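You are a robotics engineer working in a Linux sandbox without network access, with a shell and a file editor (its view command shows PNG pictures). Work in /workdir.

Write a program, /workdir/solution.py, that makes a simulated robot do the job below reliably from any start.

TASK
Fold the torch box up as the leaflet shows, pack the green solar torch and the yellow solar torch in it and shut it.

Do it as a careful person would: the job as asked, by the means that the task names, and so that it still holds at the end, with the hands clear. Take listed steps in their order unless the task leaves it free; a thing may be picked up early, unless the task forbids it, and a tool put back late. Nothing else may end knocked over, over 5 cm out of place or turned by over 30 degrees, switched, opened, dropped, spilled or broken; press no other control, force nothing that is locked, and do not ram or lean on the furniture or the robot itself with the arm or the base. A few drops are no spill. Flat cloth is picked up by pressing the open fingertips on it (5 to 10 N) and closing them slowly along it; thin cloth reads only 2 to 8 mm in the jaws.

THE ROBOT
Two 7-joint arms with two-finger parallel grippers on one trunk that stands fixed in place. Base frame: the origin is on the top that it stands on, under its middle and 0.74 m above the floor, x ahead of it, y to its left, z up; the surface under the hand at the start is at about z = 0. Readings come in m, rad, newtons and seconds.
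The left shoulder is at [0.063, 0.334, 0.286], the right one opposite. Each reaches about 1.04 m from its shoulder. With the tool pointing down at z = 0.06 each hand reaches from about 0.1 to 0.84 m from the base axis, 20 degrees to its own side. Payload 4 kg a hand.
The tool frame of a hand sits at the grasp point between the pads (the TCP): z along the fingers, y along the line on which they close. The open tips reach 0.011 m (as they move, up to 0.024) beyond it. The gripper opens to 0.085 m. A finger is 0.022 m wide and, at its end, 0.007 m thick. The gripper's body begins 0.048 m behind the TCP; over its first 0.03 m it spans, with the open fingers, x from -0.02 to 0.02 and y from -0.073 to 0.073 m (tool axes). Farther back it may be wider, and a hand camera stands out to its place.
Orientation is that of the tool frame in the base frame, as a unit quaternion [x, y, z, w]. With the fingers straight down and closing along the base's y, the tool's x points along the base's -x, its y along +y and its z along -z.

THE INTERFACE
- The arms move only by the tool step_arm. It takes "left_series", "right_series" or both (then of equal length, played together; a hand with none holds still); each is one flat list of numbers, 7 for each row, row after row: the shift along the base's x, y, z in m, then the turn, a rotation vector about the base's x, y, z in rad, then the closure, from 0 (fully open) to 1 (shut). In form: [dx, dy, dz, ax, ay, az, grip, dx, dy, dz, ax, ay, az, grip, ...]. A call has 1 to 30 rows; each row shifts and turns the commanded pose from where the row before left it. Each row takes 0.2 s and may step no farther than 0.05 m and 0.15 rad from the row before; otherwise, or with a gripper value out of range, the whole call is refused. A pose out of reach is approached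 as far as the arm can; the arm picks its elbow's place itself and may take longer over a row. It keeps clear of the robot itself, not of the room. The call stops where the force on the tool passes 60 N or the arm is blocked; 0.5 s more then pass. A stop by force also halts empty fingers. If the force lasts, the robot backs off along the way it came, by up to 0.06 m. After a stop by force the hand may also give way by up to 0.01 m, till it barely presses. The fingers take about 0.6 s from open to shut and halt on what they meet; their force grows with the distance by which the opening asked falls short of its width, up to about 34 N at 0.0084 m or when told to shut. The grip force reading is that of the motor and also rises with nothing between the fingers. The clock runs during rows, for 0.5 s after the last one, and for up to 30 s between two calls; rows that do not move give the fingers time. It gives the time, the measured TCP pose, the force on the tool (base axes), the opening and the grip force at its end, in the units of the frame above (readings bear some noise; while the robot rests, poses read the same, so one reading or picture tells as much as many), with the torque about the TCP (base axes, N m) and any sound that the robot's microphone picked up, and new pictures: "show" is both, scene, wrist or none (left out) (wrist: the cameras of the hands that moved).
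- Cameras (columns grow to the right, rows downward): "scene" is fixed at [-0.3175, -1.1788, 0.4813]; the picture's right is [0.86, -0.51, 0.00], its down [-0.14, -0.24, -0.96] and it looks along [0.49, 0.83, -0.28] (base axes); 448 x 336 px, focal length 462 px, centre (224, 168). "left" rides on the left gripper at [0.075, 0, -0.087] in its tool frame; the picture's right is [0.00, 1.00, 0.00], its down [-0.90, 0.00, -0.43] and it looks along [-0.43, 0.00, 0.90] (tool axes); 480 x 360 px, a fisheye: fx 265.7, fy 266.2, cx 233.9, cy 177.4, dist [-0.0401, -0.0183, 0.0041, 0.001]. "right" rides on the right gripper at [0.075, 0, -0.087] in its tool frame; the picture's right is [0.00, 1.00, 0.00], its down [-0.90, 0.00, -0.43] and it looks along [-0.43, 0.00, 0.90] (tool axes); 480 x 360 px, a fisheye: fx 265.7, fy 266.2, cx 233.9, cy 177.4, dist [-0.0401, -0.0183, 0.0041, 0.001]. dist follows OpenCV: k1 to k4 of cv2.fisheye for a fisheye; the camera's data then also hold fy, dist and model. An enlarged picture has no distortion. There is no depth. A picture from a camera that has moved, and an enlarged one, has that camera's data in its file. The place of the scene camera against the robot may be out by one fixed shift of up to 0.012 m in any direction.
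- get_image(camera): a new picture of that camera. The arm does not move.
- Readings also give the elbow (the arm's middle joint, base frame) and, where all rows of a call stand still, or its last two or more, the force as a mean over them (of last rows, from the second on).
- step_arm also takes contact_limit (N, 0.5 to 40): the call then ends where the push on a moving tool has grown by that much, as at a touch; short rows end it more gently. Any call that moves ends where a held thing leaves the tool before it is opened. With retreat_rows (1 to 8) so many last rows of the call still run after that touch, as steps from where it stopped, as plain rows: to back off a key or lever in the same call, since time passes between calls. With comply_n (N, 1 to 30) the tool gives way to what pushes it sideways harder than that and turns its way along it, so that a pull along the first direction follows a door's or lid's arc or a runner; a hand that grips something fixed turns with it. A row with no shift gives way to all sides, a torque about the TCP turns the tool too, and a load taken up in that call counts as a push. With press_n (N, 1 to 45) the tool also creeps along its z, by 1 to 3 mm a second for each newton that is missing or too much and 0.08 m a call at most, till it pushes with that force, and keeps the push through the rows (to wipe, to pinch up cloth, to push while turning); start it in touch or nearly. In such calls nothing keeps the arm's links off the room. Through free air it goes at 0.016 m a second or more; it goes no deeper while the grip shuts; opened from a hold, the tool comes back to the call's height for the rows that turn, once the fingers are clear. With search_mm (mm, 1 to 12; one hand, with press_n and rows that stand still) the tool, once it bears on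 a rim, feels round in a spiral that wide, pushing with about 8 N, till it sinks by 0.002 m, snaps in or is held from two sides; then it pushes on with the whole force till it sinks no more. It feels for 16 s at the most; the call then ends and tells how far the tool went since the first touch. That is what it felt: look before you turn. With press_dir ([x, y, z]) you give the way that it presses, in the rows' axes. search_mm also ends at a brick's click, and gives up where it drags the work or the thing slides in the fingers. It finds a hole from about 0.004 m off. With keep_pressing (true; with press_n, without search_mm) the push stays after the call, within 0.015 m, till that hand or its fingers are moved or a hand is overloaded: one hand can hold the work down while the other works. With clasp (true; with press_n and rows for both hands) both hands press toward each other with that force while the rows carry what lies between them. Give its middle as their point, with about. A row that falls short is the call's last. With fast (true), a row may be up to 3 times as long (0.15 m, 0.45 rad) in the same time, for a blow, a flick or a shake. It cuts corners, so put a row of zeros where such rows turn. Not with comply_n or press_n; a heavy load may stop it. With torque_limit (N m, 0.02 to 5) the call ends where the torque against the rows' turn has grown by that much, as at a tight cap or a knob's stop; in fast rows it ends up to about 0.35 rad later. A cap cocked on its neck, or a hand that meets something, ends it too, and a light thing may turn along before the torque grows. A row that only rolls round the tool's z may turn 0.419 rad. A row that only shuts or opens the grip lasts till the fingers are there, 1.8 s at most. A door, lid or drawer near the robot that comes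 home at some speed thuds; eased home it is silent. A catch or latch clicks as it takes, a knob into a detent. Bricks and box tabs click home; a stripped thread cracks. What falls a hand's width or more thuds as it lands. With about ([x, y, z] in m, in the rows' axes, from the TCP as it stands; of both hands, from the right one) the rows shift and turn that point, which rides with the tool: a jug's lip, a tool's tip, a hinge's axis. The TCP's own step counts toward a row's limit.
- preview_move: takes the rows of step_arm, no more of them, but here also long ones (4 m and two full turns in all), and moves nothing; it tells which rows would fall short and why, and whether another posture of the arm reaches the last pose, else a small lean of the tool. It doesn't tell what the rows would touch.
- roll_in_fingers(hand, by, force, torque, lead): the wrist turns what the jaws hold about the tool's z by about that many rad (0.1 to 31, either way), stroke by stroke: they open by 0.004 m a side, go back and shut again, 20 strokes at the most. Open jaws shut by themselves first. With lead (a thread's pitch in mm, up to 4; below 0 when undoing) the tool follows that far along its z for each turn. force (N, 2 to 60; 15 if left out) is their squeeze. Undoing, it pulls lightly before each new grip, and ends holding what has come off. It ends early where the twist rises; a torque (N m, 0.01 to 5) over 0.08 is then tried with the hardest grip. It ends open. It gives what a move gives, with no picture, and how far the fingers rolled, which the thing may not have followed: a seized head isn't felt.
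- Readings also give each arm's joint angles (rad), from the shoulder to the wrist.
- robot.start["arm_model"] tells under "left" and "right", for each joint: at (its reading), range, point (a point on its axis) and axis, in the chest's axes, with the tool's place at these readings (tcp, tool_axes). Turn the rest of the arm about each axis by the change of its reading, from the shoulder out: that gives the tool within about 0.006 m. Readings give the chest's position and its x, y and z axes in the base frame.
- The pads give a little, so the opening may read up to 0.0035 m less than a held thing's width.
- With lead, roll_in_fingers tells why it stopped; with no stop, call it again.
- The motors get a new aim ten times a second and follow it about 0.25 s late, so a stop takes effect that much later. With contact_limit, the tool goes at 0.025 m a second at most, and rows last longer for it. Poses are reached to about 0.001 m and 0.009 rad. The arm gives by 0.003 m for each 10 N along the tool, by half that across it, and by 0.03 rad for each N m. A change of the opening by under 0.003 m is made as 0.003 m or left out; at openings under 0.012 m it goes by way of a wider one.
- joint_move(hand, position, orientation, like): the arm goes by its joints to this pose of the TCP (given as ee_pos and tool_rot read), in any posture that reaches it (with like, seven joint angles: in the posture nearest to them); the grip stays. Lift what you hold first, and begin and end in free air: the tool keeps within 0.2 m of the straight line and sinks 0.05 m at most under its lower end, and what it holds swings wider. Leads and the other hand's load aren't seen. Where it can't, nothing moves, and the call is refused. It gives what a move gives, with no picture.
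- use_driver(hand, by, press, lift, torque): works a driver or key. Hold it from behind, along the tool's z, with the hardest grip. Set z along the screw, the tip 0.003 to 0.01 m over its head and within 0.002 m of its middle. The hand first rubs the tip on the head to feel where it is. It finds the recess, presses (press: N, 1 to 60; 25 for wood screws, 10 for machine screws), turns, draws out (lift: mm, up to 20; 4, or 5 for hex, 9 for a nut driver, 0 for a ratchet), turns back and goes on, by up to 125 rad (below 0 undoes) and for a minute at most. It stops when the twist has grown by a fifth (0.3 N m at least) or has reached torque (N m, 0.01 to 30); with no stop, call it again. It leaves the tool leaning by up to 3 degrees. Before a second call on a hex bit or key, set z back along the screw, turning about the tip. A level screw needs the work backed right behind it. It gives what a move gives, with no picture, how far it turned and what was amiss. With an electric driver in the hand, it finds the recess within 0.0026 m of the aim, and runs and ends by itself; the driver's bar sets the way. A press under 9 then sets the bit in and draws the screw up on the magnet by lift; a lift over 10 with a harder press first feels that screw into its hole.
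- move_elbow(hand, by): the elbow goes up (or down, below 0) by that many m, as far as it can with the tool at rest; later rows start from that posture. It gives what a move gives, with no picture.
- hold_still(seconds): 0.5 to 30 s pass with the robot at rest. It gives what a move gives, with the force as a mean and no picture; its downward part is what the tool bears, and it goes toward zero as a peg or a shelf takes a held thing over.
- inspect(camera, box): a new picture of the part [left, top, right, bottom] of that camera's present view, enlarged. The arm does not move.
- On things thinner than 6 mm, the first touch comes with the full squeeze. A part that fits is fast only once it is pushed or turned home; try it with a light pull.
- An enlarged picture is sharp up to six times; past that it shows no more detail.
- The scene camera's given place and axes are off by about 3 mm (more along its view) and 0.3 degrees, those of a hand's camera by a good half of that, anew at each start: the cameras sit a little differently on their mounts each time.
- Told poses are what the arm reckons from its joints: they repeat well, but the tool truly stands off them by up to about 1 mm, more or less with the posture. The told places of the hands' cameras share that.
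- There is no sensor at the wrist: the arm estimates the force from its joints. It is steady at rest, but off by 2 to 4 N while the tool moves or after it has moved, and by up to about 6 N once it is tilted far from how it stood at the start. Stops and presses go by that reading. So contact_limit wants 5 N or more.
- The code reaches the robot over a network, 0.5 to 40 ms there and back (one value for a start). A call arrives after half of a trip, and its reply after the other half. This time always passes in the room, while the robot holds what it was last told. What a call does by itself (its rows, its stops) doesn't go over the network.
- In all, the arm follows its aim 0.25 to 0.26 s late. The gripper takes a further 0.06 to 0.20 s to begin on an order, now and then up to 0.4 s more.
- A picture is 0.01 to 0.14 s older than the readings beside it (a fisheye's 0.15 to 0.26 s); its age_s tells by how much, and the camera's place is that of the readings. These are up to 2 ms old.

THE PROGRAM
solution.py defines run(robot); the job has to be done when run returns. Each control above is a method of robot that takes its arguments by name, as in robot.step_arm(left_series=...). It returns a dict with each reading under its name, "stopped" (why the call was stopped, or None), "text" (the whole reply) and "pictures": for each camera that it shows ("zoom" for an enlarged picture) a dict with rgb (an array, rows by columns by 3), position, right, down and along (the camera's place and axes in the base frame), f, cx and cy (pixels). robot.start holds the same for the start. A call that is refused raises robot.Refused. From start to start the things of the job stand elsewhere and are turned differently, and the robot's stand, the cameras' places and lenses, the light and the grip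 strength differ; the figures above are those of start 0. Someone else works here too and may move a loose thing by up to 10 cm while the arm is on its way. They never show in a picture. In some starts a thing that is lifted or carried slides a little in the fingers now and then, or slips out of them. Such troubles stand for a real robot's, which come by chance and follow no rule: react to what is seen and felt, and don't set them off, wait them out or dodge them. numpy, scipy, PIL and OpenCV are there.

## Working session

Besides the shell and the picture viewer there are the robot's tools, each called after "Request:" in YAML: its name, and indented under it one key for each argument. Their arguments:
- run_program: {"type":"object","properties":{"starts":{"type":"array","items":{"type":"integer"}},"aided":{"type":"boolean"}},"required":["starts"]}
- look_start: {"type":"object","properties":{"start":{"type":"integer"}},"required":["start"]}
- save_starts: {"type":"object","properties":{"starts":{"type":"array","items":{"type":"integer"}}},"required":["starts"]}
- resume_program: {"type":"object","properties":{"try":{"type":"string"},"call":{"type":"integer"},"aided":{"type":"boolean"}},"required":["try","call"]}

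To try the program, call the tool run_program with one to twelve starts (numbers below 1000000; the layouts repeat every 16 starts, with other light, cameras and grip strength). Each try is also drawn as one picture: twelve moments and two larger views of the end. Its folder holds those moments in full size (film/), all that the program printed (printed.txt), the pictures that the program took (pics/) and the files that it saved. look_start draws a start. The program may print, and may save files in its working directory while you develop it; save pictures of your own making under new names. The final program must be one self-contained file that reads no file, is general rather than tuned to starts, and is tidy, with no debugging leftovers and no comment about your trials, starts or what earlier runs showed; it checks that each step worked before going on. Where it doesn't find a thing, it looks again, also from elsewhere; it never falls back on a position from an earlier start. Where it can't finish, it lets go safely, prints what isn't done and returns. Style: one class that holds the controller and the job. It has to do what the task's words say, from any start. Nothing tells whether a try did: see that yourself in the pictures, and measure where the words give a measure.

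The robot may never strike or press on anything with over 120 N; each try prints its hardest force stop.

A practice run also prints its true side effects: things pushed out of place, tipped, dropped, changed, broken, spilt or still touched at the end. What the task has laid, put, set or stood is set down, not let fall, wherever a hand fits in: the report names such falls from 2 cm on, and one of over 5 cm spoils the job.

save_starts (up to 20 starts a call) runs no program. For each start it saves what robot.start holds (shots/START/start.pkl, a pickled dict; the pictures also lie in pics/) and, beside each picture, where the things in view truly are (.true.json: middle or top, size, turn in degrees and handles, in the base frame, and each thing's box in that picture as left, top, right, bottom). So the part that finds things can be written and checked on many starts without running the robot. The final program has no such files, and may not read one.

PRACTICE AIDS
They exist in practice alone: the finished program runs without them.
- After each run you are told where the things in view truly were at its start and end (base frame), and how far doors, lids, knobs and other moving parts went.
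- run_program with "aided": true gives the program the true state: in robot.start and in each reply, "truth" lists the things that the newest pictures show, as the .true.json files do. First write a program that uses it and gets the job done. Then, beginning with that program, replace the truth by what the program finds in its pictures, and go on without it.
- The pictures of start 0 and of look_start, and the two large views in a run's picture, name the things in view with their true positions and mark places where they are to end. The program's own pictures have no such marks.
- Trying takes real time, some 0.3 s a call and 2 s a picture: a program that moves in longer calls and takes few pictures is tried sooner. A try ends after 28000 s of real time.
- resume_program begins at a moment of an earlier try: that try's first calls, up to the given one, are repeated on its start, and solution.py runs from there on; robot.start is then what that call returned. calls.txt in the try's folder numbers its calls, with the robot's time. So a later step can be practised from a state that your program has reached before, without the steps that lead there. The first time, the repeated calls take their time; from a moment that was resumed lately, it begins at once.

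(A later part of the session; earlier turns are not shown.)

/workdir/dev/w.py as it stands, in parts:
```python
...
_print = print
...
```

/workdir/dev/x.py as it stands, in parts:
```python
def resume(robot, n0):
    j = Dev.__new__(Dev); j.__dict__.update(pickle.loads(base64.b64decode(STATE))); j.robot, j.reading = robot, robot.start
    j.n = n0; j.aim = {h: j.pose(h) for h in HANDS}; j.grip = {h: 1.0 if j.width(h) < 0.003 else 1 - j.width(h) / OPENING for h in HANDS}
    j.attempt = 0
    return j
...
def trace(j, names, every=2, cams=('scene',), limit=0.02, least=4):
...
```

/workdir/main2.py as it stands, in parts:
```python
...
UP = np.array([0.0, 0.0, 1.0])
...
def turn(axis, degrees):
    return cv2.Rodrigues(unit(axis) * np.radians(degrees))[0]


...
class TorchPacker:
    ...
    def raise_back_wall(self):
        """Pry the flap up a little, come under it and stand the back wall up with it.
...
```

```bash
cd /workdir; cat src/b_motion.py src/c_look.py
```

```text
class TorchPacker:
    def __init__(self, robot):
        self.robot, self.reading = robot, robot.start
        self.aim = {hand: self.pose(hand) for hand in HANDS}
        self.grip = {hand: float(np.clip(1 - self.width(hand) / OPENING, 0, 1)) for hand in HANDS}
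        self.shoulder = {hand: np.r_[robot.start["arm_model"][hand]["point"][0][:2], robot.start["chest position"][2]]
                         for hand in HANDS}
        self.column = {hand: balls(self.shoulder[hand] * [1, 1, 0], self.shoulder[hand], 0.05, 7) for hand in HANDS}
        self.post = np.vstack([[[0, 0, 0.0, 0.052], [0, 0, 0.035, 0.05]],
                               balls([0.052, 0, 0.11], [-0.08, 0, 0.11], 0.025, 6),
                               balls([0, 0, 0.1], [-0.12, 0, 0.85], 0.022, 22)])
        self.mount = {hand: np.zeros(6) for hand in HANDS}
        self.camera = {}
        self.holding = dict.fromkeys(HANDS)
        self.box, self.torches, self.packed = None, [], []
        self.table = None
        self.leaflet, self.footprint = cKDTree(np.zeros((0, 3))), np.zeros((0, 4))
        self.outcomes = [{}]
        self.attempt = self.clicks = 0
        self.wary = True

    # ------------------------------------------------------------------ readings and rows

    def pose(self, hand):
        return (np.array(self.reading[hand + "_ee_pos"]),
                Rotation.from_quat(self.reading[hand + "_tool_rot"]).as_matrix())

    def width(self, hand):
        return self.reading[hand + "_grip_width"]

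    def force(self, hand):
        return np.array(self.reading[hand + "_ft_force"])

    def call(self, name, **arguments):
        try:
            reply = getattr(self.robot, name)(**arguments)
        except self.robot.Refused as refusal:
            raise Trouble(f"the robot refused {name}: {refusal}") from refusal
        if "left_ee_pos" in reply:
            self.reading = reply
        self.clicks += sum(line.count("click") for line in reply["text"].splitlines() if line.startswith("heard"))
        return reply

    def divided(self, hand, keys, step, swing):
        """A key for each row on the way through the keys: (position, axes) or (position, axes, grip), None for no change."""
        path = [(*self.aim[hand], self.grip[hand])]
        for key in keys:
            position, axes, grip = path[-1]
            shift = np.zeros(3) if key[0] is None else key[0] - position
            spin = np.zeros(3) if key[1] is None else Rotation.from_matrix(key[1] @ axes.T).as_rotvec()
            closing = key[2] - grip if len(key) > 2 else 0.0
            count = int(np.ceil(max(np.linalg.norm(shift) / step, np.linalg.norm(spin) / swing, 0.5) - 1e-6))
            path += [(position + part * shift, cv2.Rodrigues(part * spin)[0] @ axes, grip + part * closing)
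                     for part in np.arange(1, count + 1) / count]
        return path[1:]

    def move(self, hand, keys, step=0.04, swing=0.14, rest=0, **options):
        """Play the keys. Tells whether the call ended at a touch that was asked for."""
        path = self.divided(hand, [*keys, *[(None, None)] * rest], step, swing)
        while path:
            part, path = path[:30], path[30:]
            rows = [[*(b[0] - a[0]), *Rotation.from_matrix(b[1] @ a[1].T).as_rotvec(), np.clip(b[2], 0, 1)]
                    for a, b in zip([self.aim[hand], *part], part)]
            reply = self.call("step_arm", **{hand + "_series": np.ravel(rows).tolist()}, **options)
            stop = reply["stopped"] or ("short of its aim" if "out of reach" in reply["text"] else "")
            row = re.search(r"row (\d+)", stop)
            done = min(int(row[1]), len(part)) - 1 if row else len(part) - 1
            self.aim[hand], self.grip[hand] = self.pose(hand) if stop else part[done][:2], part[done][2]
            if "as much as was asked" in stop:
                return True
            if "left the tool" in stop and not self.holding[hand]:
                path = self.divided(hand, part[done + 1:] + path or part[-1:], step, swing)
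            elif stop:
                raise Trouble(f"the {hand} hand was {stop}")
        return False

    def shift(self, hand, by, **options):
        return self.move(hand, [(self.aim[hand][0] + by, None)], **options)

    def lower(self, hand, *keys):
        """Go down to a pose at which nothing should be in the way."""
        if self.move(hand, keys, contact_limit=12):
            raise Trouble(f"something is in the way of the {hand} hand")

    def set_grip(self, hand, grip):
        self.move(hand, [(None, None, grip)], rest=2)

    def take_hold(self, hand, what, *grips):
        self.holding[hand] = what
        self.move(hand, [(None, None, grip) for grip in grips], rest=3)

    def release(self, hand, grip):
        self.set_grip(hand, grip)
        self.holding[hand] = None

    def wait(self, seconds):
        self.call("hold_still", seconds=seconds)

    # ------------------------------------------------------------------ the arms' own shape

    def posture(self, hand, positions, axes):
        """For each pose, with the elbow up: the elbow, the last joint's roll and the slack to the joints' ends."""
        offset = positions - WRIST * axes[..., 2] - self.shoulder[hand]
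        span, line = np.linalg.norm(offset, axis=-1), unit(offset)
        reach = np.clip(span, 0.2, 0.73)[..., None]
        foot = (UPPER_ARM ** 2 - FOREARM ** 2 + reach ** 2) / (2 * reach)
        elbow = foot * line + np.sqrt(UPPER_ARM ** 2 - foot ** 2) * unit(UP - line[..., 2:] * line)
        wrist_bend = np.arccos(np.clip((unit(offset - elbow) * axes[..., 2]).sum(-1), -1, 1))
        camera = axes[..., 0] + axes[..., 2, :1] * (axes[..., 2] - UP) / (1 - axes[..., 2, 2:])
        roll = np.radians(wrap(bearing(camera) - bearing(line)))
        slack = np.min([span - 0.243, 0.72 - span, 0.1 * (2.0 - wrist_bend), 0.1 * (2.85 - abs(roll)),
                        0.1 * (2.8 - abs(np.radians(bearing(line)))), np.linalg.norm(offset[..., :2], axis=-1) - 0.14], axis=0)
        return self.shoulder[hand] + elbow, roll, slack

    def arm(self, hand, positions, axes, grips, elbows):
        """For each pose, the balls of the arm and then those of the hand."""
        wrists, grips = positions - WRIST * axes[..., 2], np.asarray(grips)[..., None]
        local = np.stack(np.broadcast_arrays(HAND[:, 0], HAND[:, 1] + HAND[:, 2] * (1 - grips) * OPENING,
                                             HAND[:, 3] + HAND[:, 4] * grips), axis=-1)
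        centres = positions[..., None, :] + local @ np.swapaxes(axes, -1, -2)
        return np.concatenate([balls(self.shoulder[hand] + 0 * elbows, elbows, 0.052, 9), balls(elbows, wrists, 0.05, 7),
                               balls(wrists, positions - 0.165 * axes[..., 2], 0.046, 4),
                               np.concatenate([centres, 0 * centres[..., :1] + HAND[:, 5:]], axis=-1)], axis=-2)

    def shape(self, hand, keys, chained=True):
        """For each key, the balls that the arm fills and its room to its own ends and to what stands fixed."""
        positions, axes, grips = (np.array(part) for part in zip(*keys))
        elbows, roll, slack = self.posture(hand, positions, axes)
        if chained:
            slack[1:][abs(np.diff(roll)) > np.pi] = -1.0
        filled = self.arm(hand, positions, axes, grips, elbows)
        columns = np.minimum(gap(filled[:, ARM_BALLS - 4:], self.column[hand]), gap(filled, self.column[other(hand)]))
        round_post = np.maximum(positions[:, 0] + 0.05, positions[:, 1] * np.sign(self.shoulder[hand][1]))
        return filled, np.min([slack, columns - 0.006, gap(filled, self.post), clearance(filled, self.leaflet), round_post], axis=0)

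    def standing(self, hand):
        """The balls that the arm fills now."""
        return self.arm(hand, *self.pose(hand), 1 - self.width(hand) / OPENING, np.array(self.reading[hand + "_elbow"]))

    def fixtures(self):
        return np.vstack([self.post, *self.column.values()])

    # ------------------------------------------------------------------ ways through the air

    def sweep(self, hand, points, first_axes, last_axes):
        """Poses along a polyline; the hand spins the way that its last joint has room for."""
        points = np.array(points)
        run = np.r_[0, np.cumsum(np.linalg.norm(np.diff(points, axis=0), axis=1) + 1e-6)]
        leans, rolls = [], []
        for point, axes in ((points[0], first_axes), (points[-1], last_axes)):
            leans.append(unit(np.cross(-UP, axes[:, 2])) * np.arccos(np.clip(-axes[2, 2], -1, 1)))
            wrist, tool = (bearing(point - back * axes[:, 2] - self.shoulder[hand]) for back in (WRIST, 0))
            rolls.append(wrap(bearing(cv2.Rodrigues(-leans[-1])[0] @ axes[:, 0]) - wrist) + wrap(wrist - tool))
        count = int(np.ceil(max(run[-1] / 0.04, abs(rolls[1] - rolls[0]) / 15,
                                np.linalg.norm(leans[1] - leans[0]) / 0.12, 1)))
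        poses = []
        for part in np.arange(1, count + 1) / count:
            point = np.array([np.interp(part * run[-1], run, points[:, i]) for i in range(3)])
            camera = heading(bearing(point - self.shoulder[hand]) + rolls[0] + part * (rolls[1] - rolls[0]))
            poses.append((point, cv2.Rodrigues(leans[0] + part * (leans[1] - leans[0]))[0] @ downward(camera)))
        return poses

    def route(self, hand, start, goal, obstacle, load=None):
        """The shortest way up, across and down from one key to another that clears the other arm's balls, or None.

        load holds the points of what the hand carries, in the tool's axes; that stays over the table."""
        things, obstacle = cKDTree(self.things()), obstacle + BERTH
        ends, slack = self.shape(hand, [start, goal], chained=False)
        wanted = min(0.02, slack.min() - 0.004, gap(ends + BERTH, obstacle).min() - 0.004)
        ways = []
        for height in (0.12, 0.17, 0.23, 0.29, 0.35):
            first, last = (np.r_[end[0][:2], max(end[0][2], height)] for end in (start, goal))
            angles = np.linspace(*(bearing(p - self.shoulder[hand]) for p in (first, last)), 7)[1:-1]
            ways.append([first, last])
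            ways += [[first, np.array([x, y, (first[2] + last[2]) / 2]), last]
                     for x, y in itertools.product((0.12, 0.2, 0.28, 0.36, 0.44), np.arange(-0.6, 0.61, 0.1))]
            ways += [[first, *(self.shoulder[hand] * [1, 1, 0] + radius * heading(a) + UP * first[2] for a in angles), last]
                     for radius in (0.27, 0.31, 0.36)]
        ways.sort(key=lambda way: np.linalg.norm(np.diff([start[0], *way, goal[0]], axis=0), axis=1).sum())
        best, best_room = None, min(0.0, wanted - 0.004)
        for way in ways:
            air = [(way[0], start[1], start[2])] + [(*pose, goal[2]) for pose in self.sweep(hand, way, start[1], goal[1])]
            filled, slack = self.shape(hand, air + [goal])
            room = min(slack.min(), gap(filled + BERTH, obstacle).min(), clearance(filled[:-1], things).min() + wanted - 0.02)
            if load is not None and room > best_room:
                borne = specks(np.vstack([position + load @ axes.T for position, axes, _ in air]))
                middles = borne[:, :3].reshape(len(air), -1, 3).mean(1)
                support = self.support(middles)
                room = min(room, gap(borne, np.vstack([obstacle, self.fixtures()])) + 0.01,
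                           clearance(borne, things), clearance(borne, self.leaflet),
                           max(0.03 + support.min() - min(0.05, support[0], support[-1]), 0.008))
            if room >= wanted:
                return air + [goal]
            if room > best_room:
                best, best_room = air + [goal], room
        return best

    def travel(self, hand, position, axes, grip=None, load=None):
        """Bring the hand through the air to a pose that is itself in the air, in legs after which the elbow catches up."""
        self.aim[hand] = self.pose(hand)
        goal = np.array(position, float), axes, self.grip[hand] if grip is None else grip
        keys = self.route(hand, (*self.aim[hand], self.grip[hand]), goal, self.standing(other(hand)), load)
        if keys is None:
            raise Trouble(f"there is no clear way for the {hand} hand")
        low = position[2] < 0.2
        swings = [bearing(key[0] - self.shoulder[hand]) for key in keys[:len(keys) - low]]
        legs = np.cumsum(abs(np.diff(swings, prepend=swings[0]))) // 40
        for leg in np.unique(legs):
            self.move(hand, [keys[i] for i in np.flatnonzero(legs == leg)], step=0.045 if load is None else 0.03, swing=0.148)
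            self.raise_elbow(hand)
        if low:
            self.lower(hand, goal)
        if np.linalg.norm(self.pose(hand)[0] - position) > 0.002:
            self.aim[hand] = self.pose(hand)
            self.move(hand, [goal], step=0.02)
        self.raise_elbow(hand)

    def raise_elbow(self, hand):
        if np.linalg.norm(self.posture(hand, *self.aim[hand])[0] - self.reading[hand + "_elbow"]) > 0.04:
            self.call("move_elbow", hand=hand, by=0.3)

    def home(self, hand):
        side = np.sign(self.shoulder[hand][1])
        return self.shoulder[hand] * [1, 1, 0] + 0.38 * heading(50 * side) + 0.22 * UP, downward(heading(50 * side)), 1.0

    def go_home(self, hand):
        if np.linalg.norm(self.pose(hand)[0] - self.home(hand)[0]) > 0.01:
            if self.route(hand, (*self.pose(hand), self.grip[hand]), self.home(hand), self.standing(other(hand))) is None:
                self.travel(other(hand), *self.home(other(hand)))
            self.travel(hand, *self.home(hand))
        if abs(self.reading[hand + "_joint angles"][2]) > 0.5:
            with contextlib.suppress(Trouble):
                self.straighten(hand, *self.home(hand)[:2])

    def straighten(self, hand, position, axes):
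        like = [-np.radians(50), 0.2, 0, 1.8, 0, 1.3, 0]
        self.call("joint_move", hand=hand, position=[float(x) for x in position],
                  orientation=Rotation.from_matrix(axes).as_quat().tolist(), like=like)
        self.aim[hand] = self.pose(hand)

    def unwind(self, hand):
        """From any posture, bring an arm to its own side with the elbow up and the camera outward."""
        x, y, z = self.aim[hand][0]
        for key in (((x, y, max(z, 0.32)), None), ((min(x, 0.38), y, 0.36), None, 1.0)):
            with contextlib.suppress(Trouble):
                self.move(hand, [key])
        position, axes, _ = self.home(hand)
        self.straighten(hand, position + 0.1 * UP, axes)

    # ------------------------------------------------------------------ looking

    def screen(self, hand, own):
        """The balls that may hide things from a hand's camera, given those of its own arm."""
        return np.vstack([np.vstack([self.fixtures(), self.standing(other(hand)), own[:ARM_BALLS]]) + [0, 0, 0, 0.008],
                          own[ARM_BALLS + 3:]])

    def view(self, hand):
        self.move(hand, [(None, None)], rest=1)
        picture = self.call("get_image", camera=hand)["pictures"][hand]
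        view = remounted({"hand": hand, "position": np.array(picture["position"]), "dist": list(picture["dist"]),
                          "axes": np.column_stack([picture["right"], picture["down"], picture["along"]]),
                          "centre": np.array([picture["cx"], picture["cy"]]),
                          "focal": np.array([picture["f"], picture["fy"]])}, self.mount[hand])
        position, axes = self.pose(hand)
        self.camera[hand] = {**view, "position": (view["position"] - position) @ axes, "axes": axes.T @ view["axes"]}
        height, width = picture["rgb"].shape[:2]
        pixels = np.stack(np.meshgrid(np.arange(0.5, width, 2), np.arange(0.5, height, 2)), axis=-1)
        covered = hidden(view["position"], rays(view, pixels), self.screen(hand, self.standing(hand)))
        return {**view, **colour_maps(picture["rgb"], covered.repeat(2, 0).repeat(2, 1)[:height, :width])}

    def look(self, spot, targets, before=()):
        """A view from above the spot that shows as many of the targets as can be, from elsewhere than before."""
        options = []
        for hand, angle, dx, dy in itertools.product(HANDS, range(0, 360, 90), (0, 0.06, -0.06, 0.12), (0, 0.08, -0.08, 0.16, -0.16)):
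            camera, way = self.camera[hand], heading(self.box["yaw"] + angle)
            axes, eye = downward(way, 10, -way), spot * [1, 1, 0] + 0.02 * way + [dx, dy, 0.39]
            key = eye - axes @ camera["position"], axes, 1.0
            filled, slack = self.shape(hand, [key])
            if min(slack[0], gap(filled[0], self.shape(other(hand), [self.home(other(hand))])[0][0])) < 0.015:
                continue
            pixels = project({**camera, "position": eye, "axes": axes @ camera["axes"]}, targets)
            shown = (abs(pixels - camera["centre"]) < camera["centre"] - 8).all(1)
            shown &= ~hidden(eye, unit(targets - eye), np.vstack([self.fixtures(), filled[0, :ARM_BALLS], filled[0, ARM_BALLS + 3:]]))
            again = sum(view["hand"] == hand and view["axes"][:, 0] @ axes[:, 1] > 0.7 for view in before)
            options.append((shown.mean() - np.hypot(dx, dy) - again - 0.15 * np.linalg.norm(key[0] - self.pose(hand)[0]), hand, key))
        if not options:
            raise Trouble("no hand can look there")
        _, hand, key = max(options, key=lambda option: option[0])
        self.go_home(other(hand))
        self.travel(hand, *key)
        return self.view(hand)

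    def overview(self, stations):
        """Views from high stations, each given for the left hand as x, y and the camera's heading."""
        views = []
        for hand in HANDS:
            side = np.sign(self.shoulder[hand][1])
            self.go_home(other(hand))
            for x, y, camera in stations:
                key = np.array([x, side * y, 0.33]), downward(heading(side * camera)), 1.0
                if self.shape(hand, [key])[1][0] > 0.01:
                    with contextlib.suppress(Trouble):
                        self.travel(hand, *key)
                    views.append(self.view(hand))
        return views

    def survey(self):
        """Find the table, the blank, the leaflet and the torches, and correct the cameras' mounts on the blank."""
        views = self.overview((NEAR_STATIONS, NEAR_STATIONS + FAR_STATIONS, FAR_STATIONS + NEAR_STATIONS)[self.attempt % 3])
        chart = charted(views)
        self.table = settle([chart], "table", table_faces, [{"x": 0, "y": 0, "yaw": yaw} for yaw in (0, 60, 120)], 0.08, 0.001)
        self.find_leaflet(chart, views)
        card = chart["cells"][(chart["card"] > 0) & (self.support(chart["cells"]) > 0)]
        x, y, _ = np.median(card, axis=0) if len(card) else np.zeros(3)
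        box = settle([chart], "card", card_faces, [{"x": x, "y": y, "yaw": yaw} for yaw in range(0, 360, 30)], 0.04, 0.002)
        if agreement([chart], "card", card_faces(box))[0] < 0.92 or any(has_moved(view, box) for view in views):
            raise Trouble("the blank is not in sight")
        self.box, mount = fit_card(views, box, POSE_SPREAD, 0.0015)
        self.mount = {hand: self.mount[hand] + mount[hand] for hand in HANDS}
        torches = self.search_torches([remounted(view, mount[view["hand"]]) for view in views])
        if len(torches) < 2:
            raise Trouble("the torches are not both in sight")
        self.torches = torches

    def support(self, points):
        """How far inside the table's edge the points lie."""
        return (TABLE_HALF - abs((points[..., :3] - place(self.table)) @ turn(UP, self.table["yaw"])[:, :2])).min(axis=-1)

    def find_leaflet(self, chart, views):
        paper = cv2.morphologyEx((chart["paper"] > 0).astype(np.uint8), cv2.MORPH_OPEN, np.ones((3, 3))) > 0
        points = chart["cells"][paper & (self.support(chart["cells"]) > 0.01)]
        if len(points) > 300:
            x, y, _ = np.median(points, axis=0)
            starts = [{"x": x, "y": y, "yaw": self.table["yaw"] + yaw} for yaw in range(0, 360, 90)]
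            faces = leaflet_faces(settle(views, "paper", leaflet_faces, starts, 0.04, 0.002))
            self.leaflet, self.footprint = cKDTree(covering(faces, 12)), specks(faces[0][::2] * [1, 1, 0])

    def search_torches(self, views):
        """The torches that the views show on the table, at most two, the greener one first."""
        chart = charted(views)
        coloured = (chart["torch"] > 0) & (self.support(chart["cells"]) > 0.005)
        count, labels = cv2.connectedComponents(cv2.morphologyEx(coloured.astype(np.uint8), cv2.MORPH_CLOSE, np.ones((7, 7))))
        blobs = sorted((chart["cells"][labels == label] for label in range(1, count)), key=len, reverse=True)
        found = []
        for blob in [blob for blob in blobs if len(blob) > 40][:5] * 2:
            near = [view for view in views if (sample(view["torch"], project(view, blob[None, ::5] + 0.02 * UP)) > 0).any()]
            if len(found) < 2 and near:
                spots = blob[len(blob) // 8::len(blob) // 4]
                starts = [{"x": x, "y": y, "yaw": yaw} for x, y, _ in spots for yaw in range(0, 360, 60)]
                lying = settle(near, "torch", torch_faces, starts, 0.03, 0.003)
                starts = [{**lying, "yaw": lying["yaw"] + flip, "tilt": tilt} for flip in (0, 180) for tilt in (25, -25)]
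                leaning = settle(near, "torch", torch_faces, starts, 0.02, 0.002, ["tilt"])
                better = overlap(near, "torch", torch_faces(leaning)) > 1.1 * overlap(near, "torch", torch_faces(lying))
                torch = fit_torch(near, leaning if better and abs(leaning["tilt"]) > 10 else lying)
                share, pixels = agreement(near, "torch", torch_faces(torch))
                if share > 0.85 and pixels > 500 and self.support(place(torch)) > 0.01:
                    found.append((-overlap(near, "green", torch_faces(torch)) / pixels, torch))
                    views = [{**view, "torch": np.where(silhouette(view, torch_faces(torch)), np.int8(-1), view["torch"])}
                             for view in views]
        return [torch for _, torch in sorted(found, key=lambda pair: pair[0])]

    def see_box(self, v=0.04):
        """Look at the box anew, from above v: where it is, which of the outcomes came about, and how its panels stand."""
        def likeliest(pose):
            return max(({**guess, **pose} for guess in guesses),
                       key=lambda b: overlap(views, "card", card_faces(b)) + 100 * ({**guesses[0], **pose} == b))

        views, guesses = [], [{**self.box, **outcome} for outcome in self.outcomes]
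        guesses += [{**guess, **{a: guess.get(b, 0) for a, b in ROCKERS.items()}}
                    for guess in guesses if any(map(guess.get, ROCKERS)) and not self.packed]
        creases = [name for name in (*ROCKERS, "lid") if self.outcomes[0].get(name)]
        for again in range(3):
            views.append(self.look(self.at(0, v), np.vstack(card_faces(guesses[0]))[::4], views))
            starts = [{**guess, "x": guess["x"] + dx, "y": guess["y"] + dy} for guess in (guesses[0], likeliest({}))
                      for dx, dy in itertools.product((0, -0.07, 0.07)[:1 + 2 * again], repeat=2)]
            box = settle(views, "card", card_faces, starts, 0.02, 0.002)
            box = settle(views, "card", card_faces, [likeliest({key: box[key] for key in POSE_SPREAD})], 0.016, 0.002, creases)
            box[min(ROCKERS, key=lambda name: box.get(name, 0))] = 0
            box = fit_card(views, box, {**POSE_SPREAD, **self.loose(box)})[0]
            share, pixels = agreement(views, "card", card_faces(box))
            if share > 0.92 and pixels > 8000 and strays(views, card_faces(box)) < 0.12 * pixels:
                self.box, self.outcomes = box, [{}]
                return views
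        raise Trouble("the box does not look as it should")

    @staticmethod
    def loose(box):
        """The creases whose angle may differ from what was last known, and by how many degrees."""
        locked = box.get("inner wall") == 90
        spreads = {}
        for name in panels():
            if box.get(name) and not (name.endswith("ear") and box[name] > 45) and name not in ("wall top", "inner wall"):
                spreads[name] = 0.7 if locked and (name.endswith("side") or name == "front wall") else 4.0
        return spreads

    def check_box(self, view):
        """With a hand about to go down: make sure that nobody has moved the box."""
        if self.wary and has_moved(view, self.box):
            self.wary = False
            raise Trouble("the box is not where it was")

    def stowed(self, torch):
        """Whether a torch lies in the box, clear of where the wings and the flap go, and leaves room for another."""
        u, v, _ = ((torch_points(torch) - place(self.box)) @ turn(UP, self.box["yaw"])).T
        return (self.angle("inner wall") == 90 and not torch.get("tilt") and abs(u).max() < WING_U - CARD
                and any(low < v.min() and v.max() < high for low, high in ((-0.066, 0.02), (0.002, END_V + CARD))))

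    def count_packed(self, torch):
        self.torches.remove(torch)
        self.packed.append(((place(torch) - place(self.box)) @ self.along, wrap(torch["yaw"] - self.box["yaw"])))

    def see_torches(self):
        """Find both torches anew, from above where they were or else from all round.

        No more of them count as packed than before, so one that has fallen into the box is yet to be laid there."""
        views = [self.look(place(torch), torch_points(torch)) for torch in self.torches]
        views.append(self.look(place(self.box), card_faces(self.box)[0], views))
        for stations in ((), NEAR_STATIONS, FAR_STATIONS):
            views += self.overview(stations) if stations else []
            torches = self.search_torches(views)
            if len(torches) == 2:
                count, self.torches, self.packed = len(self.packed), torches, []
                for torch in list(filter(self.stowed, torches))[:count]:
                    self.count_packed(torch)
                return
        raise Trouble("the torches are not both in sight")
```

```bash
cd /workdir; cat src/d_plan.py; cat dev/x.py; cat dev/w.py; cat mk.sh res.sh lg.sh
```

```text
    # ------------------------------------------------------------------ planning a step

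    @property
    def across(self):
        return heading(self.box["yaw"])

    @property
    def along(self):
        return heading(self.box["yaw"] + 90)

    @property
    def far(self):
        """The sign of u on the side that is away from the robot."""
        return 1 if self.across[0] > 0 else -1

    def at(self, u, v, z=0.0):
        return place(self.box) + u * self.across + v * self.along + z * UP

    def angle(self, panel):
        return self.box.get(panel, 0.0)

    def slope(self):
        """How far the lid has come round from lying flat."""
        return self.angle("back wall") + self.angle("lid")

    def side_point(self, side, v, z):
        """The point at a height z over the middle of the upper part of a standing side."""
        return self.at(side * (SIDE_U + 0.054 * np.cos(np.radians(self.angle(f"{SIDES[side]} side")))), v, z)

    def things(self):
        """Points on the box and on the torches that are not in a hand."""
        lying = [torch_points(torch) for torch in self.torches if not torch.get("held")]
        return np.vstack([np.zeros((0, 3)), *lying, *([covering(card_faces(self.box))] if self.box else [])])

    @contextlib.contextmanager
    def supposing(self, changes):
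        box, self.box = self.box, {**self.box, **changes}
        try:
            yield
        finally:
            self.box = box

    def swept(self, states=()):
        """The points that the card fills as it is and in the given states, for the box at the origin."""
        card = np.vstack([covering(card_faces({**self.box, **state, **posed(np.zeros(3))})) for state in [{}, *states]])
        return card[np.unique((card / 0.006).round(), axis=0, return_index=True)[1]]

    def box_rooms(self, poses, card):
        """For each pose, what the card has to spare to the robot, to the leaflet and to tipping off the table."""
        def room(obstacle, points):
            local = (obstacle[:, :3] - poses[:, None] * [1, 1, 0]) @ spins(poses)
            return clearance(np.dstack([local, 0 * local[..., 0] + obstacle[:, 3]]), cKDTree(points))

        weight = np.array([np.vstack(card_faces({**self.box, **posed(np.zeros(3))})).mean(0), np.zeros(3)])
        return np.column_stack([room(self.fixtures(), card[card[:, 2] > 0.005]) - 0.002,
                                room(self.footprint, card * [1, 1, 0]) - 0.01,
                                self.support(carried(weight, poses)).min(1) - 0.035])

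    def passable(self, poses):
        """Which of the poses the box can be slid through: those with room, or with as much as it has now."""
        rooms = self.box_rooms(np.vstack([pose_of(self.box), poses]), self.swept())
        return (rooms[1:] > np.minimum(rooms[0], 0) - 0.002).all(1)

    def pins(self, spots):
        """The ways (cost, key) to hold the card down at one of the spots (cost, u, v)."""
        leans = [(0, UP)] + [(25, heading(self.box["yaw"] + way)) for way in range(0, 360, 45)]
        tools = [(0.0001 * lean[0], downward(heading(self.box["yaw"] + camera), *lean))
                 for camera in range(0, 360, 90) for lean in leans]
        spots = [(cost, self.at(u, v, CARD)) for cost, u, v in spots if self.support(self.at(u, v)) > 0.02]
        return [(cost + extra, (point + abs(axes[2, :2]) @ [PAD_HALF, PAD_THICK] * UP - TIP * axes[:, 2], axes, 1.0))
                for cost, point in spots for extra, axes in tools]

    def backstops(self):
        """The ways (cost, key) to stand the shut fingertips behind the upright back wall."""
        tools = [(0.0001 * abs(way - 90), downward(heading(self.box["yaw"] + camera), lean, heading(self.box["yaw"] + way)))
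                 for camera in range(0, 360, 90) for lean, way in ((20, 90), (30, 90), (40, 90), (35, 50), (35, 130))]
        return [(cost + 0.1 * abs(u), (self.at(u, END_V + 0.0025 + abs(self.along @ axes[:, :2]) @ [PAD_HALF, PAD_THICK], 0.03)
                                       - TIP * axes[:, 2], axes, 1.0)) for u in (0, -0.03, 0.03, -0.06, 0.06) for cost, axes in tools]

    def stands(self, hand, helps, card):
        """Those of the helps (cost, key) that a hand has room for, the best first."""
        if not helps:
            return []
        costs, keys = zip(*helps)
        filled, slack = self.shape(hand, keys, chained=False)
        slack = np.minimum(slack, self.shape(hand, [(p + HOVER * UP, axes, 1.0) for p, axes, _ in keys], chained=False)[1])
        slack[slack > 0] = np.minimum(slack[slack > 0], clearance(filled[slack > 0], card) + 0.01)
        order = np.argsort(costs - np.minimum(slack, AMPLE))
        return [(slack[i], costs[i], keys[i], filled[i] + BERTH) for i in order if slack[i] > SCANT]

    def share(self, strokes, helps=None, card=None, joins=0.0, chained=True, hands=HANDS):
        """The plan with the most room: a hand, one of the strokes (cost, keys, details), and one of the helps for the other.

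        The helper stays at home till the share joins of the stroke is done. card holds the points that the card will fill."""
        best, best_score, entry = None, -1.0, None
        chance = np.random.default_rng(self.attempt)
        for hand in hands:
            resting = self.shape(other(hand), [self.home(other(hand))])[0][0] + BERTH
            partners = None if helps else [(AMPLE, 0.0, None, resting)]
            for cost, keys, details in strokes:
                cost += chance.uniform(0, 0.003 * self.attempt)
                if AMPLE - cost <= best_score:
                    continue
                spread = [keys[i] for i in np.unique(np.linspace(0, len(keys) - 1, 14).round().astype(int))]
                filled, slack = self.shape(hand, [(keys[0][0] + HOVER * UP, *keys[0][1:])] + spread, chained)
                early, late = (part.reshape(-1, 4) for part in np.split(filled + BERTH, [int(joins * len(filled))]))
                slack = min(slack.min(), AMPLE, gap(resting, early) if joins else AMPLE)
                if slack <= SCANT or slack - cost <= best_score:
                    continue
                if partners is None:
                    partners = self.stands(other(hand), helps(), cKDTree(card[(card[:, 2] > 0.012) & (joins == 0)]))
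                for pin_slack, pin_cost, pin, pin_filled in partners:
                    if min(pin_slack, AMPLE) - pin_cost - cost <= best_score:
                        break
                    room = min(slack, pin_slack, gap(pin_filled, late))
                    if room > SCANT and room - pin_cost - cost > best_score:
                        best = Plan(room, hand, details, pin, np.vstack([early, late, pin_filled]))
                        best_score, entry = room - pin_cost - cost, keys[int(joins * len(keys))]
        if best and helps:
            (first, waits), (second, comes) = [(other(best.hand), best.pin), (best.hand, entry)][::-1 if joins else 1]
            if self.route(second, self.home(second), comes, self.shape(first, [waits])[0][0]) is None:
                return self.share(strokes, helps, card, joins, chained, [hand for hand in hands if hand != best.hand])
        return best

    def station(self, favourite):
        """The pose square to the robot at a given x, and shifted by a given amount the way that the lid points."""
        way = np.sign(self.along[1])
        return {"x": favourite[0], "y": way * favourite[1], "yaw": 90 - 90 * way}

    def ranking(self, poses, favourite):
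        """The poses' order: first those that are near the favourite station and need little turning."""
        x, y, yaw = (grid_steps(poses, pose_of(self.station(favourite))) * GRID).T
        return np.argsort(np.hypot(x, 0.6 * y) + 0.002 * np.minimum(yaw, 36) + 0.0005 * abs(wrap(poses[:, 2] - self.box["yaw"])))

    def places(self, favourite):
        poses = pose_of(self.station(favourite)) + np.mgrid[-0.3:0.07:0.015, -0.42:0.43:0.03, -180:180:12].reshape(3, -1).T
        return poses[self.ranking(poses, favourite)]

    def handles(self):
        """The ways to take a standing side, clear of the head of a packed torch: the side, v and the camera's way."""
        return [(side, v, facing) for side, v, facing in itertools.product(SIDES, (0, -0.045, 0.045), (1, -1))
                if self.angle(f"{SIDES[side]} side") > 42
                and not any(abs(v - lying) < 0.042 and side * heading(spin)[0] > 0 for lying, spin in self.packed)]

    def dragging_stroke(self, handle, poses):
        side, v, facing = handle
        outward, angle = np.array([side, 0, 0]), self.angle(f"{SIDES[side]} side")
        point = [side * SIDE_U, v, 0] + (WALL - 0.024 + TIP) * raised(outward, angle)
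        tool = downward(np.array([0, facing, 0]), 90 - angle, outward)
        tipped, origin = card_frames({**self.box, **posed(np.zeros(3))})["floor"]
        positions = carried((origin + tipped @ (point - CARD / 2 * UP))[None], poses)[:, 0]
        return [(position, axes, 0.55) for position, axes in zip(positions, spins(poses) @ tipped @ tool)]

    def plan_slide(self, poses, strokes):
        """A way to slide the box through the poses by one of the strokes (cost, keys, step), or None."""
        plan = self.share(strokes)
        if plan and self.passable(poses).all():
            trail = specks(np.vstack(carried(self.swept()[::2], poses)))
            return plan._replace(stroke=(plan.stroke, poses), filled=np.vstack([plan.filled, trail]))
        return None

    def plan_drag(self, poses):
        return self.plan_slide(poses, [(0.05 * abs(handle[1]), self.dragging_stroke(handle, poses), functools.partial(self.drag, handle))
                                       for handle in self.handles()])

    def plan_pushes(self, favourite):
        """The ways to slide the flat blank by a fingertip at its rim. It turns as a sheet does that rubs all over."""
        plans, middle = [], self.at(0, 0.06)
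        for (u, v, way), side, skew, length in itertools.product(RIM, SIDES, (0, 25, -25), (0.025, 0.05, 0.08)):
            point, inward = self.at(side * u, v), heading(self.box["yaw"] + 90 + side * (way - 90))
            shifts = np.linspace(0, length, 5)[:, None] * (turn(UP, skew) @ inward)
            turns = np.degrees(np.cross(point - middle, shifts)[:, 2]) / (0.16 ** 2 + (point - middle) @ (point - middle))
            poses = np.array([point + shift + turn(UP, by) @ (place(self.box) - point) + (self.box["yaw"] + by) * UP
                              for shift, by in zip(shifts, turns)])
            tips = point + np.vstack([-0.01 * inward, shifts]) - 0.0015 * UP
            options = [[self.leading(tip, inward, facing * inward) for tip in tips] for facing in (1, -1)]
            if self.support(tips).min() > 0.012:
                plans.append(self.plan_slide(poses, [(0.0, keys, functools.partial(self.push, keys)) for keys in options]))
        plans = [plan for plan in plans if plan]
        return [plans[i] for i in self.ranking(np.reshape([plan.stroke[1][-1] for plan in plans], (-1, 3)), favourite)]

    def drag_map(self):
        """A grid of poses round that of the box, and for each hand and handle the least effort of dragging it there."""
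        cells = np.mgrid[-14:15, -18:19, -15:15]
        poses = pose_of(self.box) + GRID * cells.reshape(3, -1).T
        passable = (poses[:, 0] < 0.42) & (abs(poses[:, 1]) < 0.4)
        passable[passable] = self.passable(poses[passable])
        free = np.tile(passable, (2 * len(self.handles()), 1))
        for row, (hand, handle) in zip(free, itertools.product(HANDS, self.handles())):
            row[passable] = self.shape(hand, self.dragging_stroke(handle, poses[passable]), chained=False)[1] > 0.008
        free = free.reshape(-1, *cells[0].shape)
        efforts, before = np.where(free & ~cells.any(0), 0, np.inf), None
        while not np.array_equal(efforts, before):
            stepped = minimum_filter(efforts, (1, 3, 3, 3), mode=("nearest", "nearest", "nearest", "wrap")) + 1
            efforts, before = np.where(free, np.minimum(np.minimum(efforts, stepped), efforts.min(0) + REGRASP), np.inf), efforts
        return poses, efforts.reshape(len(efforts), -1)

    def detour(self, goal, poses, efforts):
        """The legs, each a row of poses, along which a drag map leads to the goal; none if it does not."""
        def cheapest(effort, beside):
            effort = effort + 0.01 * np.linalg.norm(grid_steps(poses, pose_of(self.box)), axis=1)
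            return np.where(grid_steps(poses, beside).max(1) < 1.01, effort, np.inf)

        ends = cheapest(efforts.min(0) + 2 * grid_steps(poses, goal).max(1), goal)
        if np.isinf(ends.min()):
            return []
        cell = ends.argmin()
        way, legs = efforts[:, cell].argmin(), [[poses[cell], goal]]
        while efforts[way, cell] > 0:
            if efforts[way, cell] == efforts[:, cell].min() + REGRASP:
                way = efforts[:, cell].argmin()
                legs.insert(0, [poses[cell]])
            cell = cheapest(efforts[way], poses[cell]).argmin()
            legs[0].insert(0, poses[cell])
        return [np.array(leg) for leg in legs]

    def plan_drags(self, goal, drag_map):
        """One straight drag to the goal, or else several round what is in the way; none if neither will do."""
        here = pose_of(self.box)
        drags = [self.plan_drag(np.linspace(here, [*goal[:2], here[2] + wrap(goal[2] - here[2])], 14))]
        if not all(drags):
            drags = [self.plan_drag(leg) for leg in self.detour(goal, *drag_map())]
        return drags if all(drags) else []

    def prepare(self, strokes, helps, states, favourite, joins=0.0):
        """Plan a step in which the card goes through the states; first move the box and the torches if need be."""
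        def plans_at(poses):
            for pose in poses[(self.box_rooms(poses, card[card[:, 2] > 0.005]) > 0).all(1)]:
                with self.supposing(posed(pose)):
                    points = carried(card, pose[None])[0]
                    found = self.share(strokes(), helps, points, joins)
                if found:
                    yield found._replace(filled=np.vstack([found.filled, specks(points)])), pose

        wanted = 0.012
        for _ in range(8):
            card, slides, drag_map = self.swept(states), [], functools.cache(self.drag_map)
            plan, _ = next(plans_at(pose_of(self.box)[None]), (None, None))
            if self.handles() and not (plan and plan.room > wanted):
                patience = 25
                for option, pose in plans_at(self.places(favourite)):
                    if option.room > (plan.room + 0.003 if plan else 0) and (drags := self.plan_drags(pose, drag_map)):
                        plan, slides = option, drags
                    patience -= plan is not None
                    if plan and plan.room > 0.016 or not patience:
                        break
            elif not plan:
                pushes = self.plan_pushes(favourite)
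                slides = ([push for push in pushes if any(option.room > 0.008 for option, _ in plans_at(push.stroke[1][-1:]))] + pushes)[:1]
            if not plan and not slides:
                raise Trouble("there is no place where the hands can do this")
            filled = np.vstack([part.filled for part in (plan, *slides) if part])
            filled = filled[filled[:, 2] - filled[:, 3] < 0.08]
            blocking = [torch for torch in self.torches if clearance(filled, cKDTree(torch_points(torch))) < 0.012]
            if not blocking and not slides:
                return plan
            for torch in blocking:
                self.park(torch, filled)
            for _, hand, (step, poses), _, _ in slides:
                if grid_steps(poses[:1], pose_of(self.box)).max() < 0.75:
                    step(hand, poses)
                    wanted = SCANT
        raise Trouble("the box does not stay where it is put")
def resume(robot, n0):
    j = Dev.__new__(Dev); j.__dict__.update(pickle.loads(base64.b64decode(STATE))); j.robot, j.reading = robot, robot.start
    j.n = n0; j.aim = {h: j.pose(h) for h in HANDS}; j.grip = {h: 1.0 if j.width(h) < 0.003 else 1 - j.width(h) / OPENING for h in HANDS}
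    j.attempt = 0
    return j
def st(j, tag, names, hand, cams=('scene',)):
    F, w, g, p = j.force(hand).round(0), 1000 * j.width(hand), j.reading[hand + '_grasp_force'], j.pose(hand)[0]
    T = {}
    for c in cams: j.call('get_image', camera=c); T.update(getattr(j, 'fresh', {}))
    _print('#%d' % j.n, tag, [T[n].get('now') if n in T else None for n in names], 'loc', ((p - place(j.box)) @ turn(UP, j.box['yaw']) * 1000).round(1), 'F', F, 'w %.1f g %.1f' % (w, g), 'clicks', j.clicks)
    return T
def true_box(j, cam='scene'):
    j.call('get_image', camera=cam); b = j.fresh['torch box']
    j.box.update(x=b['centre'][0], y=b['centre'][1], yaw=b['yaw'])
    for p in panels():
        if p in j.fresh and 'now' in j.fresh[p]: j.box[p] = j.fresh[p]['now']
def trace(j, names, every=2, cams=('scene',), limit=0.02, least=4):
    move = j.move
    def traced(hand, keys, step=0.04, **k):
        if len(keys) < least or step > limit: return move(hand, keys, step=step, **k)
        for i in range(0, len(keys), every):
            r = move(hand, keys[i:i + every], step=step, **k); T = st(j, 'k%d' % (i + every - 1), names, hand, cams)
            b = T.get('torch box')
            if b:
                d = ((np.array(b['centre']) - place(j.box)) @ turn(UP, j.box['yaw']) * 1000).round()
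                if np.linalg.norm(d[:2]) > 2.5 or b.get('tilt'): _print('       box', d, round(wrap(b['yaw'] - j.box['yaw'])), b.get('tilt'))
            if r: return r
        return False
    j.move = traced

# ---------------------------------------------------------------- dev wrapper
import pickle, time, base64, traceback
np.set_printoptions(precision=3, suppress=True, linewidth=200)
STATE = None
def log(*a):
    with open('log.txt', 'a') as f: print(*a, file=f)
def short(n): return ''.join(w[0] for w in n.split()) if ' ' in n else n
class Dev(TorchPacker):
    n = 0; maxf = 0
    def call(self, name, **a):
        try: r = super().call(name, **a)
        finally: self.n += 1
        if r.get('truth'):
            self.fresh = {t['name'].replace('torch box ', '').replace('lid ', ''): t for t in r['truth']}
        if name == 'step_arm':
            f = max(np.linalg.norm(self.force(h)) for h in HANDS); self.maxf = max(self.maxf, f)
            if r['stopped']: log('   [%d] stop:' % self.n, r['stopped'][:110])
        for l in r['text'].split('\n'):
            if l.startswith('heard'): log('   [%d]' % self.n, l)
            if 'out of reach' in l and name == 'step_arm': log('   [%d]' % self.n, l[:300], [(h, self.pose(h)[0], self.reading[h + '_joint angles']) for h in HANDS])
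        return r
    def compare(self):
        T = getattr(self, 'fresh', {}); out = []
        if 'torch box' in T:
            b = T['torch box']; out.append('err(%.1f,%.1f,%.1f) tilt %s' % (1000 * (self.box['x'] - b['centre'][0]), 1000 * (self.box['y'] - b['centre'][1]), wrap(self.box['yaw'] - b['yaw']), b.get('tilt')))
        last = getattr(self, 'last', {}); self.last = dict(last)
        for p in panels():
            pair = (round(self.angle(p)), round(T[p]['now']) if p in T and 'now' in T[p] else None); o = last.get(p, (0, 0))
            if abs(pair[0] - o[0]) > 1 or (pair[1] is not None and abs(pair[1] - (o[1] or 0)) > 1): out.append('%s=%s/%s' % (short(p), *pair)); self.last[p] = pair
        return '(%.3f,%.3f,%.1f) ' % (self.box['x'], self.box['y'], self.box['yaw']) + ' '.join(out)
    def see_box(self, *a):
        v = super().see_box(*a); log('  #%d see%d' % (self.n, len(v)), self.compare(), "ag %.3f st %.3f F%.0f" % (agreement(v, "card", card_faces(self.box))[0], strays(v, card_faces(self.box)) / agreement(v, "card", card_faces(self.box))[1], self.maxf)); self.maxf = 0; return v
    def survey(self):
        super().survey(); log('#%d survey' % self.n, self.compare(), 'table', np.array(list(self.table.values())), 'torches', [np.array(list(t.values())) for t in self.torches], 'leaflet', self.leaflet.data[[0, 43]][:, :2].ravel() if self.leaflet.n else None)
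    def see_torches(self):
        super().see_torches(); log('  #%d torches' % self.n, [np.array([t['x'], t['y'], t['yaw']]) for t in self.torches], self.packed)
    def pin(self, plan, *a):
        super().pin(plan, *a); h = other(plan.hand); self.pinnote = 'pin %.0fN lean %.0f' % (self.force(h)[2], np.degrees(np.arccos(-plan.pin[1][2, 2])))
        if self.force(h)[2] < 11: log('   [%d]' % self.n, self.pinnote)
    def prepare(self, *a, **k):
        p = super().prepare(*a, **k); self.note = '%s%.0f' % (p.hand[0], p.room * 1000); return p
    def take_hold(self, hand, what, *g):
        super().take_hold(hand, what, *g)
        if isinstance(what, tuple):
            T = getattr(self, 'fresh', {}); t = min((t for k, t in T.items() if 'solar torch' in k), key=lambda t: np.linalg.norm(t['centre'] - what[0]), default=None)
            log('  #%d grasp %s w=%.1f' % (self.n, hand, 1000 * self.width(hand)), what[0], t and 'local err %s' % ((what[0] - t['centre']) @ turn(UP, t['yaw'] + 90) * 1000 - [-14, 0, 5]).round(1))
    def insist(self, what, finished, step):
        if getattr(self, 'skip_to', None) and what != self.skip_to: return
        self.skip_to = None
        if finished(): return
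        state = {k: v for k, v in self.__dict__.items() if k not in ('robot', 'reading', 'fresh')}; state['skip_to'] = what
        pickle.dump(state, open('state_%d.pkl' % self.n, 'wb')); n0 = self.n; self.note = ''
        try: super().insist(what, finished, step)
        finally: log('%d-%d %s: %s tries %d t=%.0f' % (n0, self.n, what, self.note, self.attempt + 1, self.reading['time']))
        if what == globals().get('STOP'): raise Trouble('stop')
_print = print
def print(*a, **k):
    if 'file' not in k: log('!!', *a)
    _print(*a, **k)
def run(robot):
    if STATE:
        j = Dev.__new__(Dev); j.__dict__.update(pickle.loads(base64.b64decode(STATE))); j.robot, j.reading = robot, robot.start
        j.unwind = j.survey = lambda *a: None
        if globals().get('FROM'): j.skip_to = FROM
        insist = j.insist
        def first(*a):
            j.__dict__.pop('unwind', 0); j.__dict__.pop('survey', 0); j.__dict__.pop('insist', 0); insist(*a)
        j.insist = first
    else: j = Dev(robot)
    try: j.work()
    except Exception: log(traceback.format_exc()); raise
def _pry(self, hand, approach, lift, release, bite):
    move = self.move; inward = unit(lift[0][0] - approach[-1][0]); notes = []
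    def m(h, keys, **k):
        r = move(h, keys, **k)
        if k.get('step') in (0.003, 0.008):
            d = (self.aim[h][0] - self.pose(h)[0]) * 1000; notes.append('%.1f' % (d @ inward) + ('/%.1f' % d[2] if not notes else ''))
        return r
    self.move = m
    try: return TorchPacker.pry_up(self, hand, approach, lift, release, bite)
    finally: del self.move; log('   [%d] pry' % self.n, ' '.join(notes))
Dev.pry_up = _pry
def _push(self, keys, hand, poses):
    log('  #%d push' % self.n, hand, poses[0], '->', poses[-1]); TorchPacker.push(self, keys, hand, poses); log('  !! pushed', pose_of(self.box))
Dev.push = _push
def _straighten(self, hand, *a):
    q = self.reading[hand + '_joint angles']; TorchPacker.straighten(self, hand, *a)
    if abs(q[2]) > 1.2 and self.n > 10: log('   [%d] untwist' % self.n, hand, q[:3], '->', self.reading[hand + '_joint angles'][:3], a[0])
Dev.straighten = _straighten
def _raise_elbow(self, hand):
    q = self.reading[hand + '_joint angles']; TorchPacker.raise_elbow(self, hand); r = self.reading[hand + '_joint angles']
    if abs(r[2]) > 1.2: log('   [%d] twisted' % self.n, hand, q[:3], '->', r[:3], self.aim[hand][0])
Dev.raise_elbow = _raise_elbow
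#!/bin/bash
cd /workdir; cat src/*.py > main2.py; cat main2.py "$@" > solution.py
python3 -m py_compile solution.py
#!/bin/bash
# res.sh RUN CALL [extra.py]: build a solution that resumes from the saved state
python3 -c "
import base64;print('STATE = %r'%base64.b64encode(open('/workdir/runs/$1/state_$2.pkl','rb').read()).decode())" > /tmp/state.py
/workdir/mk.sh dev/w.py /tmp/state.py "${@:3}"
#!/bin/bash
# lg.sh PREFIX: condensed logs (steps that needed retries, troubles, stops, the end)
for d in /workdir/runs/$1*; do echo "== $(basename $d)"; python3 - $d/log.txt <<'PY'
import sys,re
L=open(sys.argv[1]).read().split('\n'); buf=[]; short=[]
for l in L:
    m=re.match(r'(\d+)-(\d+) (.*): (\S*) ?tries (\d+) t=(\d+)',l)
    if l.startswith('#') and 'survey' in l: print(l[:200]); continue
    if not m: buf.append(l); continue
    F=max([int(x) for b in buf for x in re.findall(r' F(\d+)',b)]+[0])
    err=max([max(abs(float(x)) for x in e) for b in buf for e in re.findall(r'err\((\S+?),(\S+?),(\S+?)\)',b)]+[0])
    odd=int(m[5])>1 or F>32 or err>4 or any('!!' in b or 'thud' in b or 'passed' in b or 'see2' in b or 'see3' in b for b in buf) or 'shut' in m[3]
    if odd:
        if short: print('  ok:',' '.join(short)); short=[]
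        for b in buf: print(b[:170])
        print(l)
    else: short.append('%s:%s/F%d'%(m[1],m[4],F))
    buf=[]
if short: print('  ok:',' '.join(short))
for b in buf:
    if b: print(b[:170])
PY
done
```

```bash
cd /workdir; cat > /tmp/e.py <<'EOF'
def run(robot):
    j = resume(robot, 324)
    gu = j.get_under
    def g(plan, *a):
        keys = gu(plan, *a)
        _print('hand', plan.hand, 'camera along', plan.stroke[1][0][1][:, 0] @ j.along, 'axes last', plan.stroke[1][-1][1][:, 2] @ turn(UP, j.box['yaw']), 'offset', (keys[0][0] - plan.stroke[1][0][0]) @ turn(UP, j.box['yaw']))
        trace(j, ['back wall', 'lid', 'flap'], every=1)
        return keys
    j.get_under = g
    j.raise_back_wall()
EOF
./res.sh 102_start209 324 dev/x.py /tmp/e.py; ls runs | tail -8; tail -20 runs/102_start209/log.txt; cat dev/ed.py
```

```text
100_start190
101_start190
102_start208
102_start209
102_start211
102_start215
102_start216
102_start218
252-279 fold the right front ear in: r13 tries 1 t=584
   [299] pry 1.6/-1.5 2.0 3.2 -1.4
   [311] heard: click, click
  #324 see1 (0.274,-0.057,-175.2) fw=90/None wt=90/None iw=90/None ag 0.990 st 0.000 F19
279-324 roll the front wall into its slots: l18 tries 1 t=670
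   [343] pry 2.6/-1.5 3.4 4.9 4.7
  #355 see1 (0.275,-0.058,-175.1) bw=4/None lid=8/None flap=17/None ag 0.989 st 0.000 F21
  #383 see1 (0.275,-0.058,-175.0) lid=11/None ag 0.989 st 0.000 F21
  #409 see1 (0.276,-0.059,-175.0)  ag 0.988 st 0.000 F19
  #422 see1 (0.276,-0.058,-175.0)  ag 0.990 st 0.000 F1
  #439 torches [array([   0.119,   -0.633, -147.4  ]), array([ 0.238, -0.661, 45.   ])] []
  #468 see1 (0.276,-0.059,-174.9) bw=7/None lid=5/None ag 0.986 st 0.000 F20
  #482 see1 (0.275,-0.058,-174.8) lid=8/None rs=88/None ag 0.989 st 0.000 F3
  #501 torches [array([   0.118,   -0.633, -147.4  ]), array([ 0.239, -0.661, 46.5  ])] []
  #535 see1 (0.276,-0.060,-174.8) bw=4/None lid=10/None ag 0.986 st 0.000 F17
  #547 see1 (0.276,-0.058,-174.8)  ag 0.988 st 0.000 F2
  #565 torches [array([   0.119,   -0.632, -147.4  ]), array([ 0.241, -0.658, 44.5  ])] []
  #595 see1 (0.276,-0.060,-174.8) bw=7/None lid=5/None flap=19/None ag 0.984 st 0.000 F17
324-595 raise the back wall: r28 tries 6 t=1277
!! Not done: the robot could not raise the back wall, and the steps after that are left.
def sub(path, old, new):
    s = open(path).read(); assert s.count(old) == 1, (path, old, s.count(old)); open(path, 'w').write(s.replace(old, new))
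def cut(path, a, b, new=''):
    s = open(path).read(); i = s.index(a); j = s.index(b, i); open(path, 'w').write(s[:i] + new + s[j:])
A, B, C, D, E = (f'/workdir/src/{n}.py' for n in ('a_head', 'b_motion', 'c_look', 'd_plan', 'e_steps'))
```

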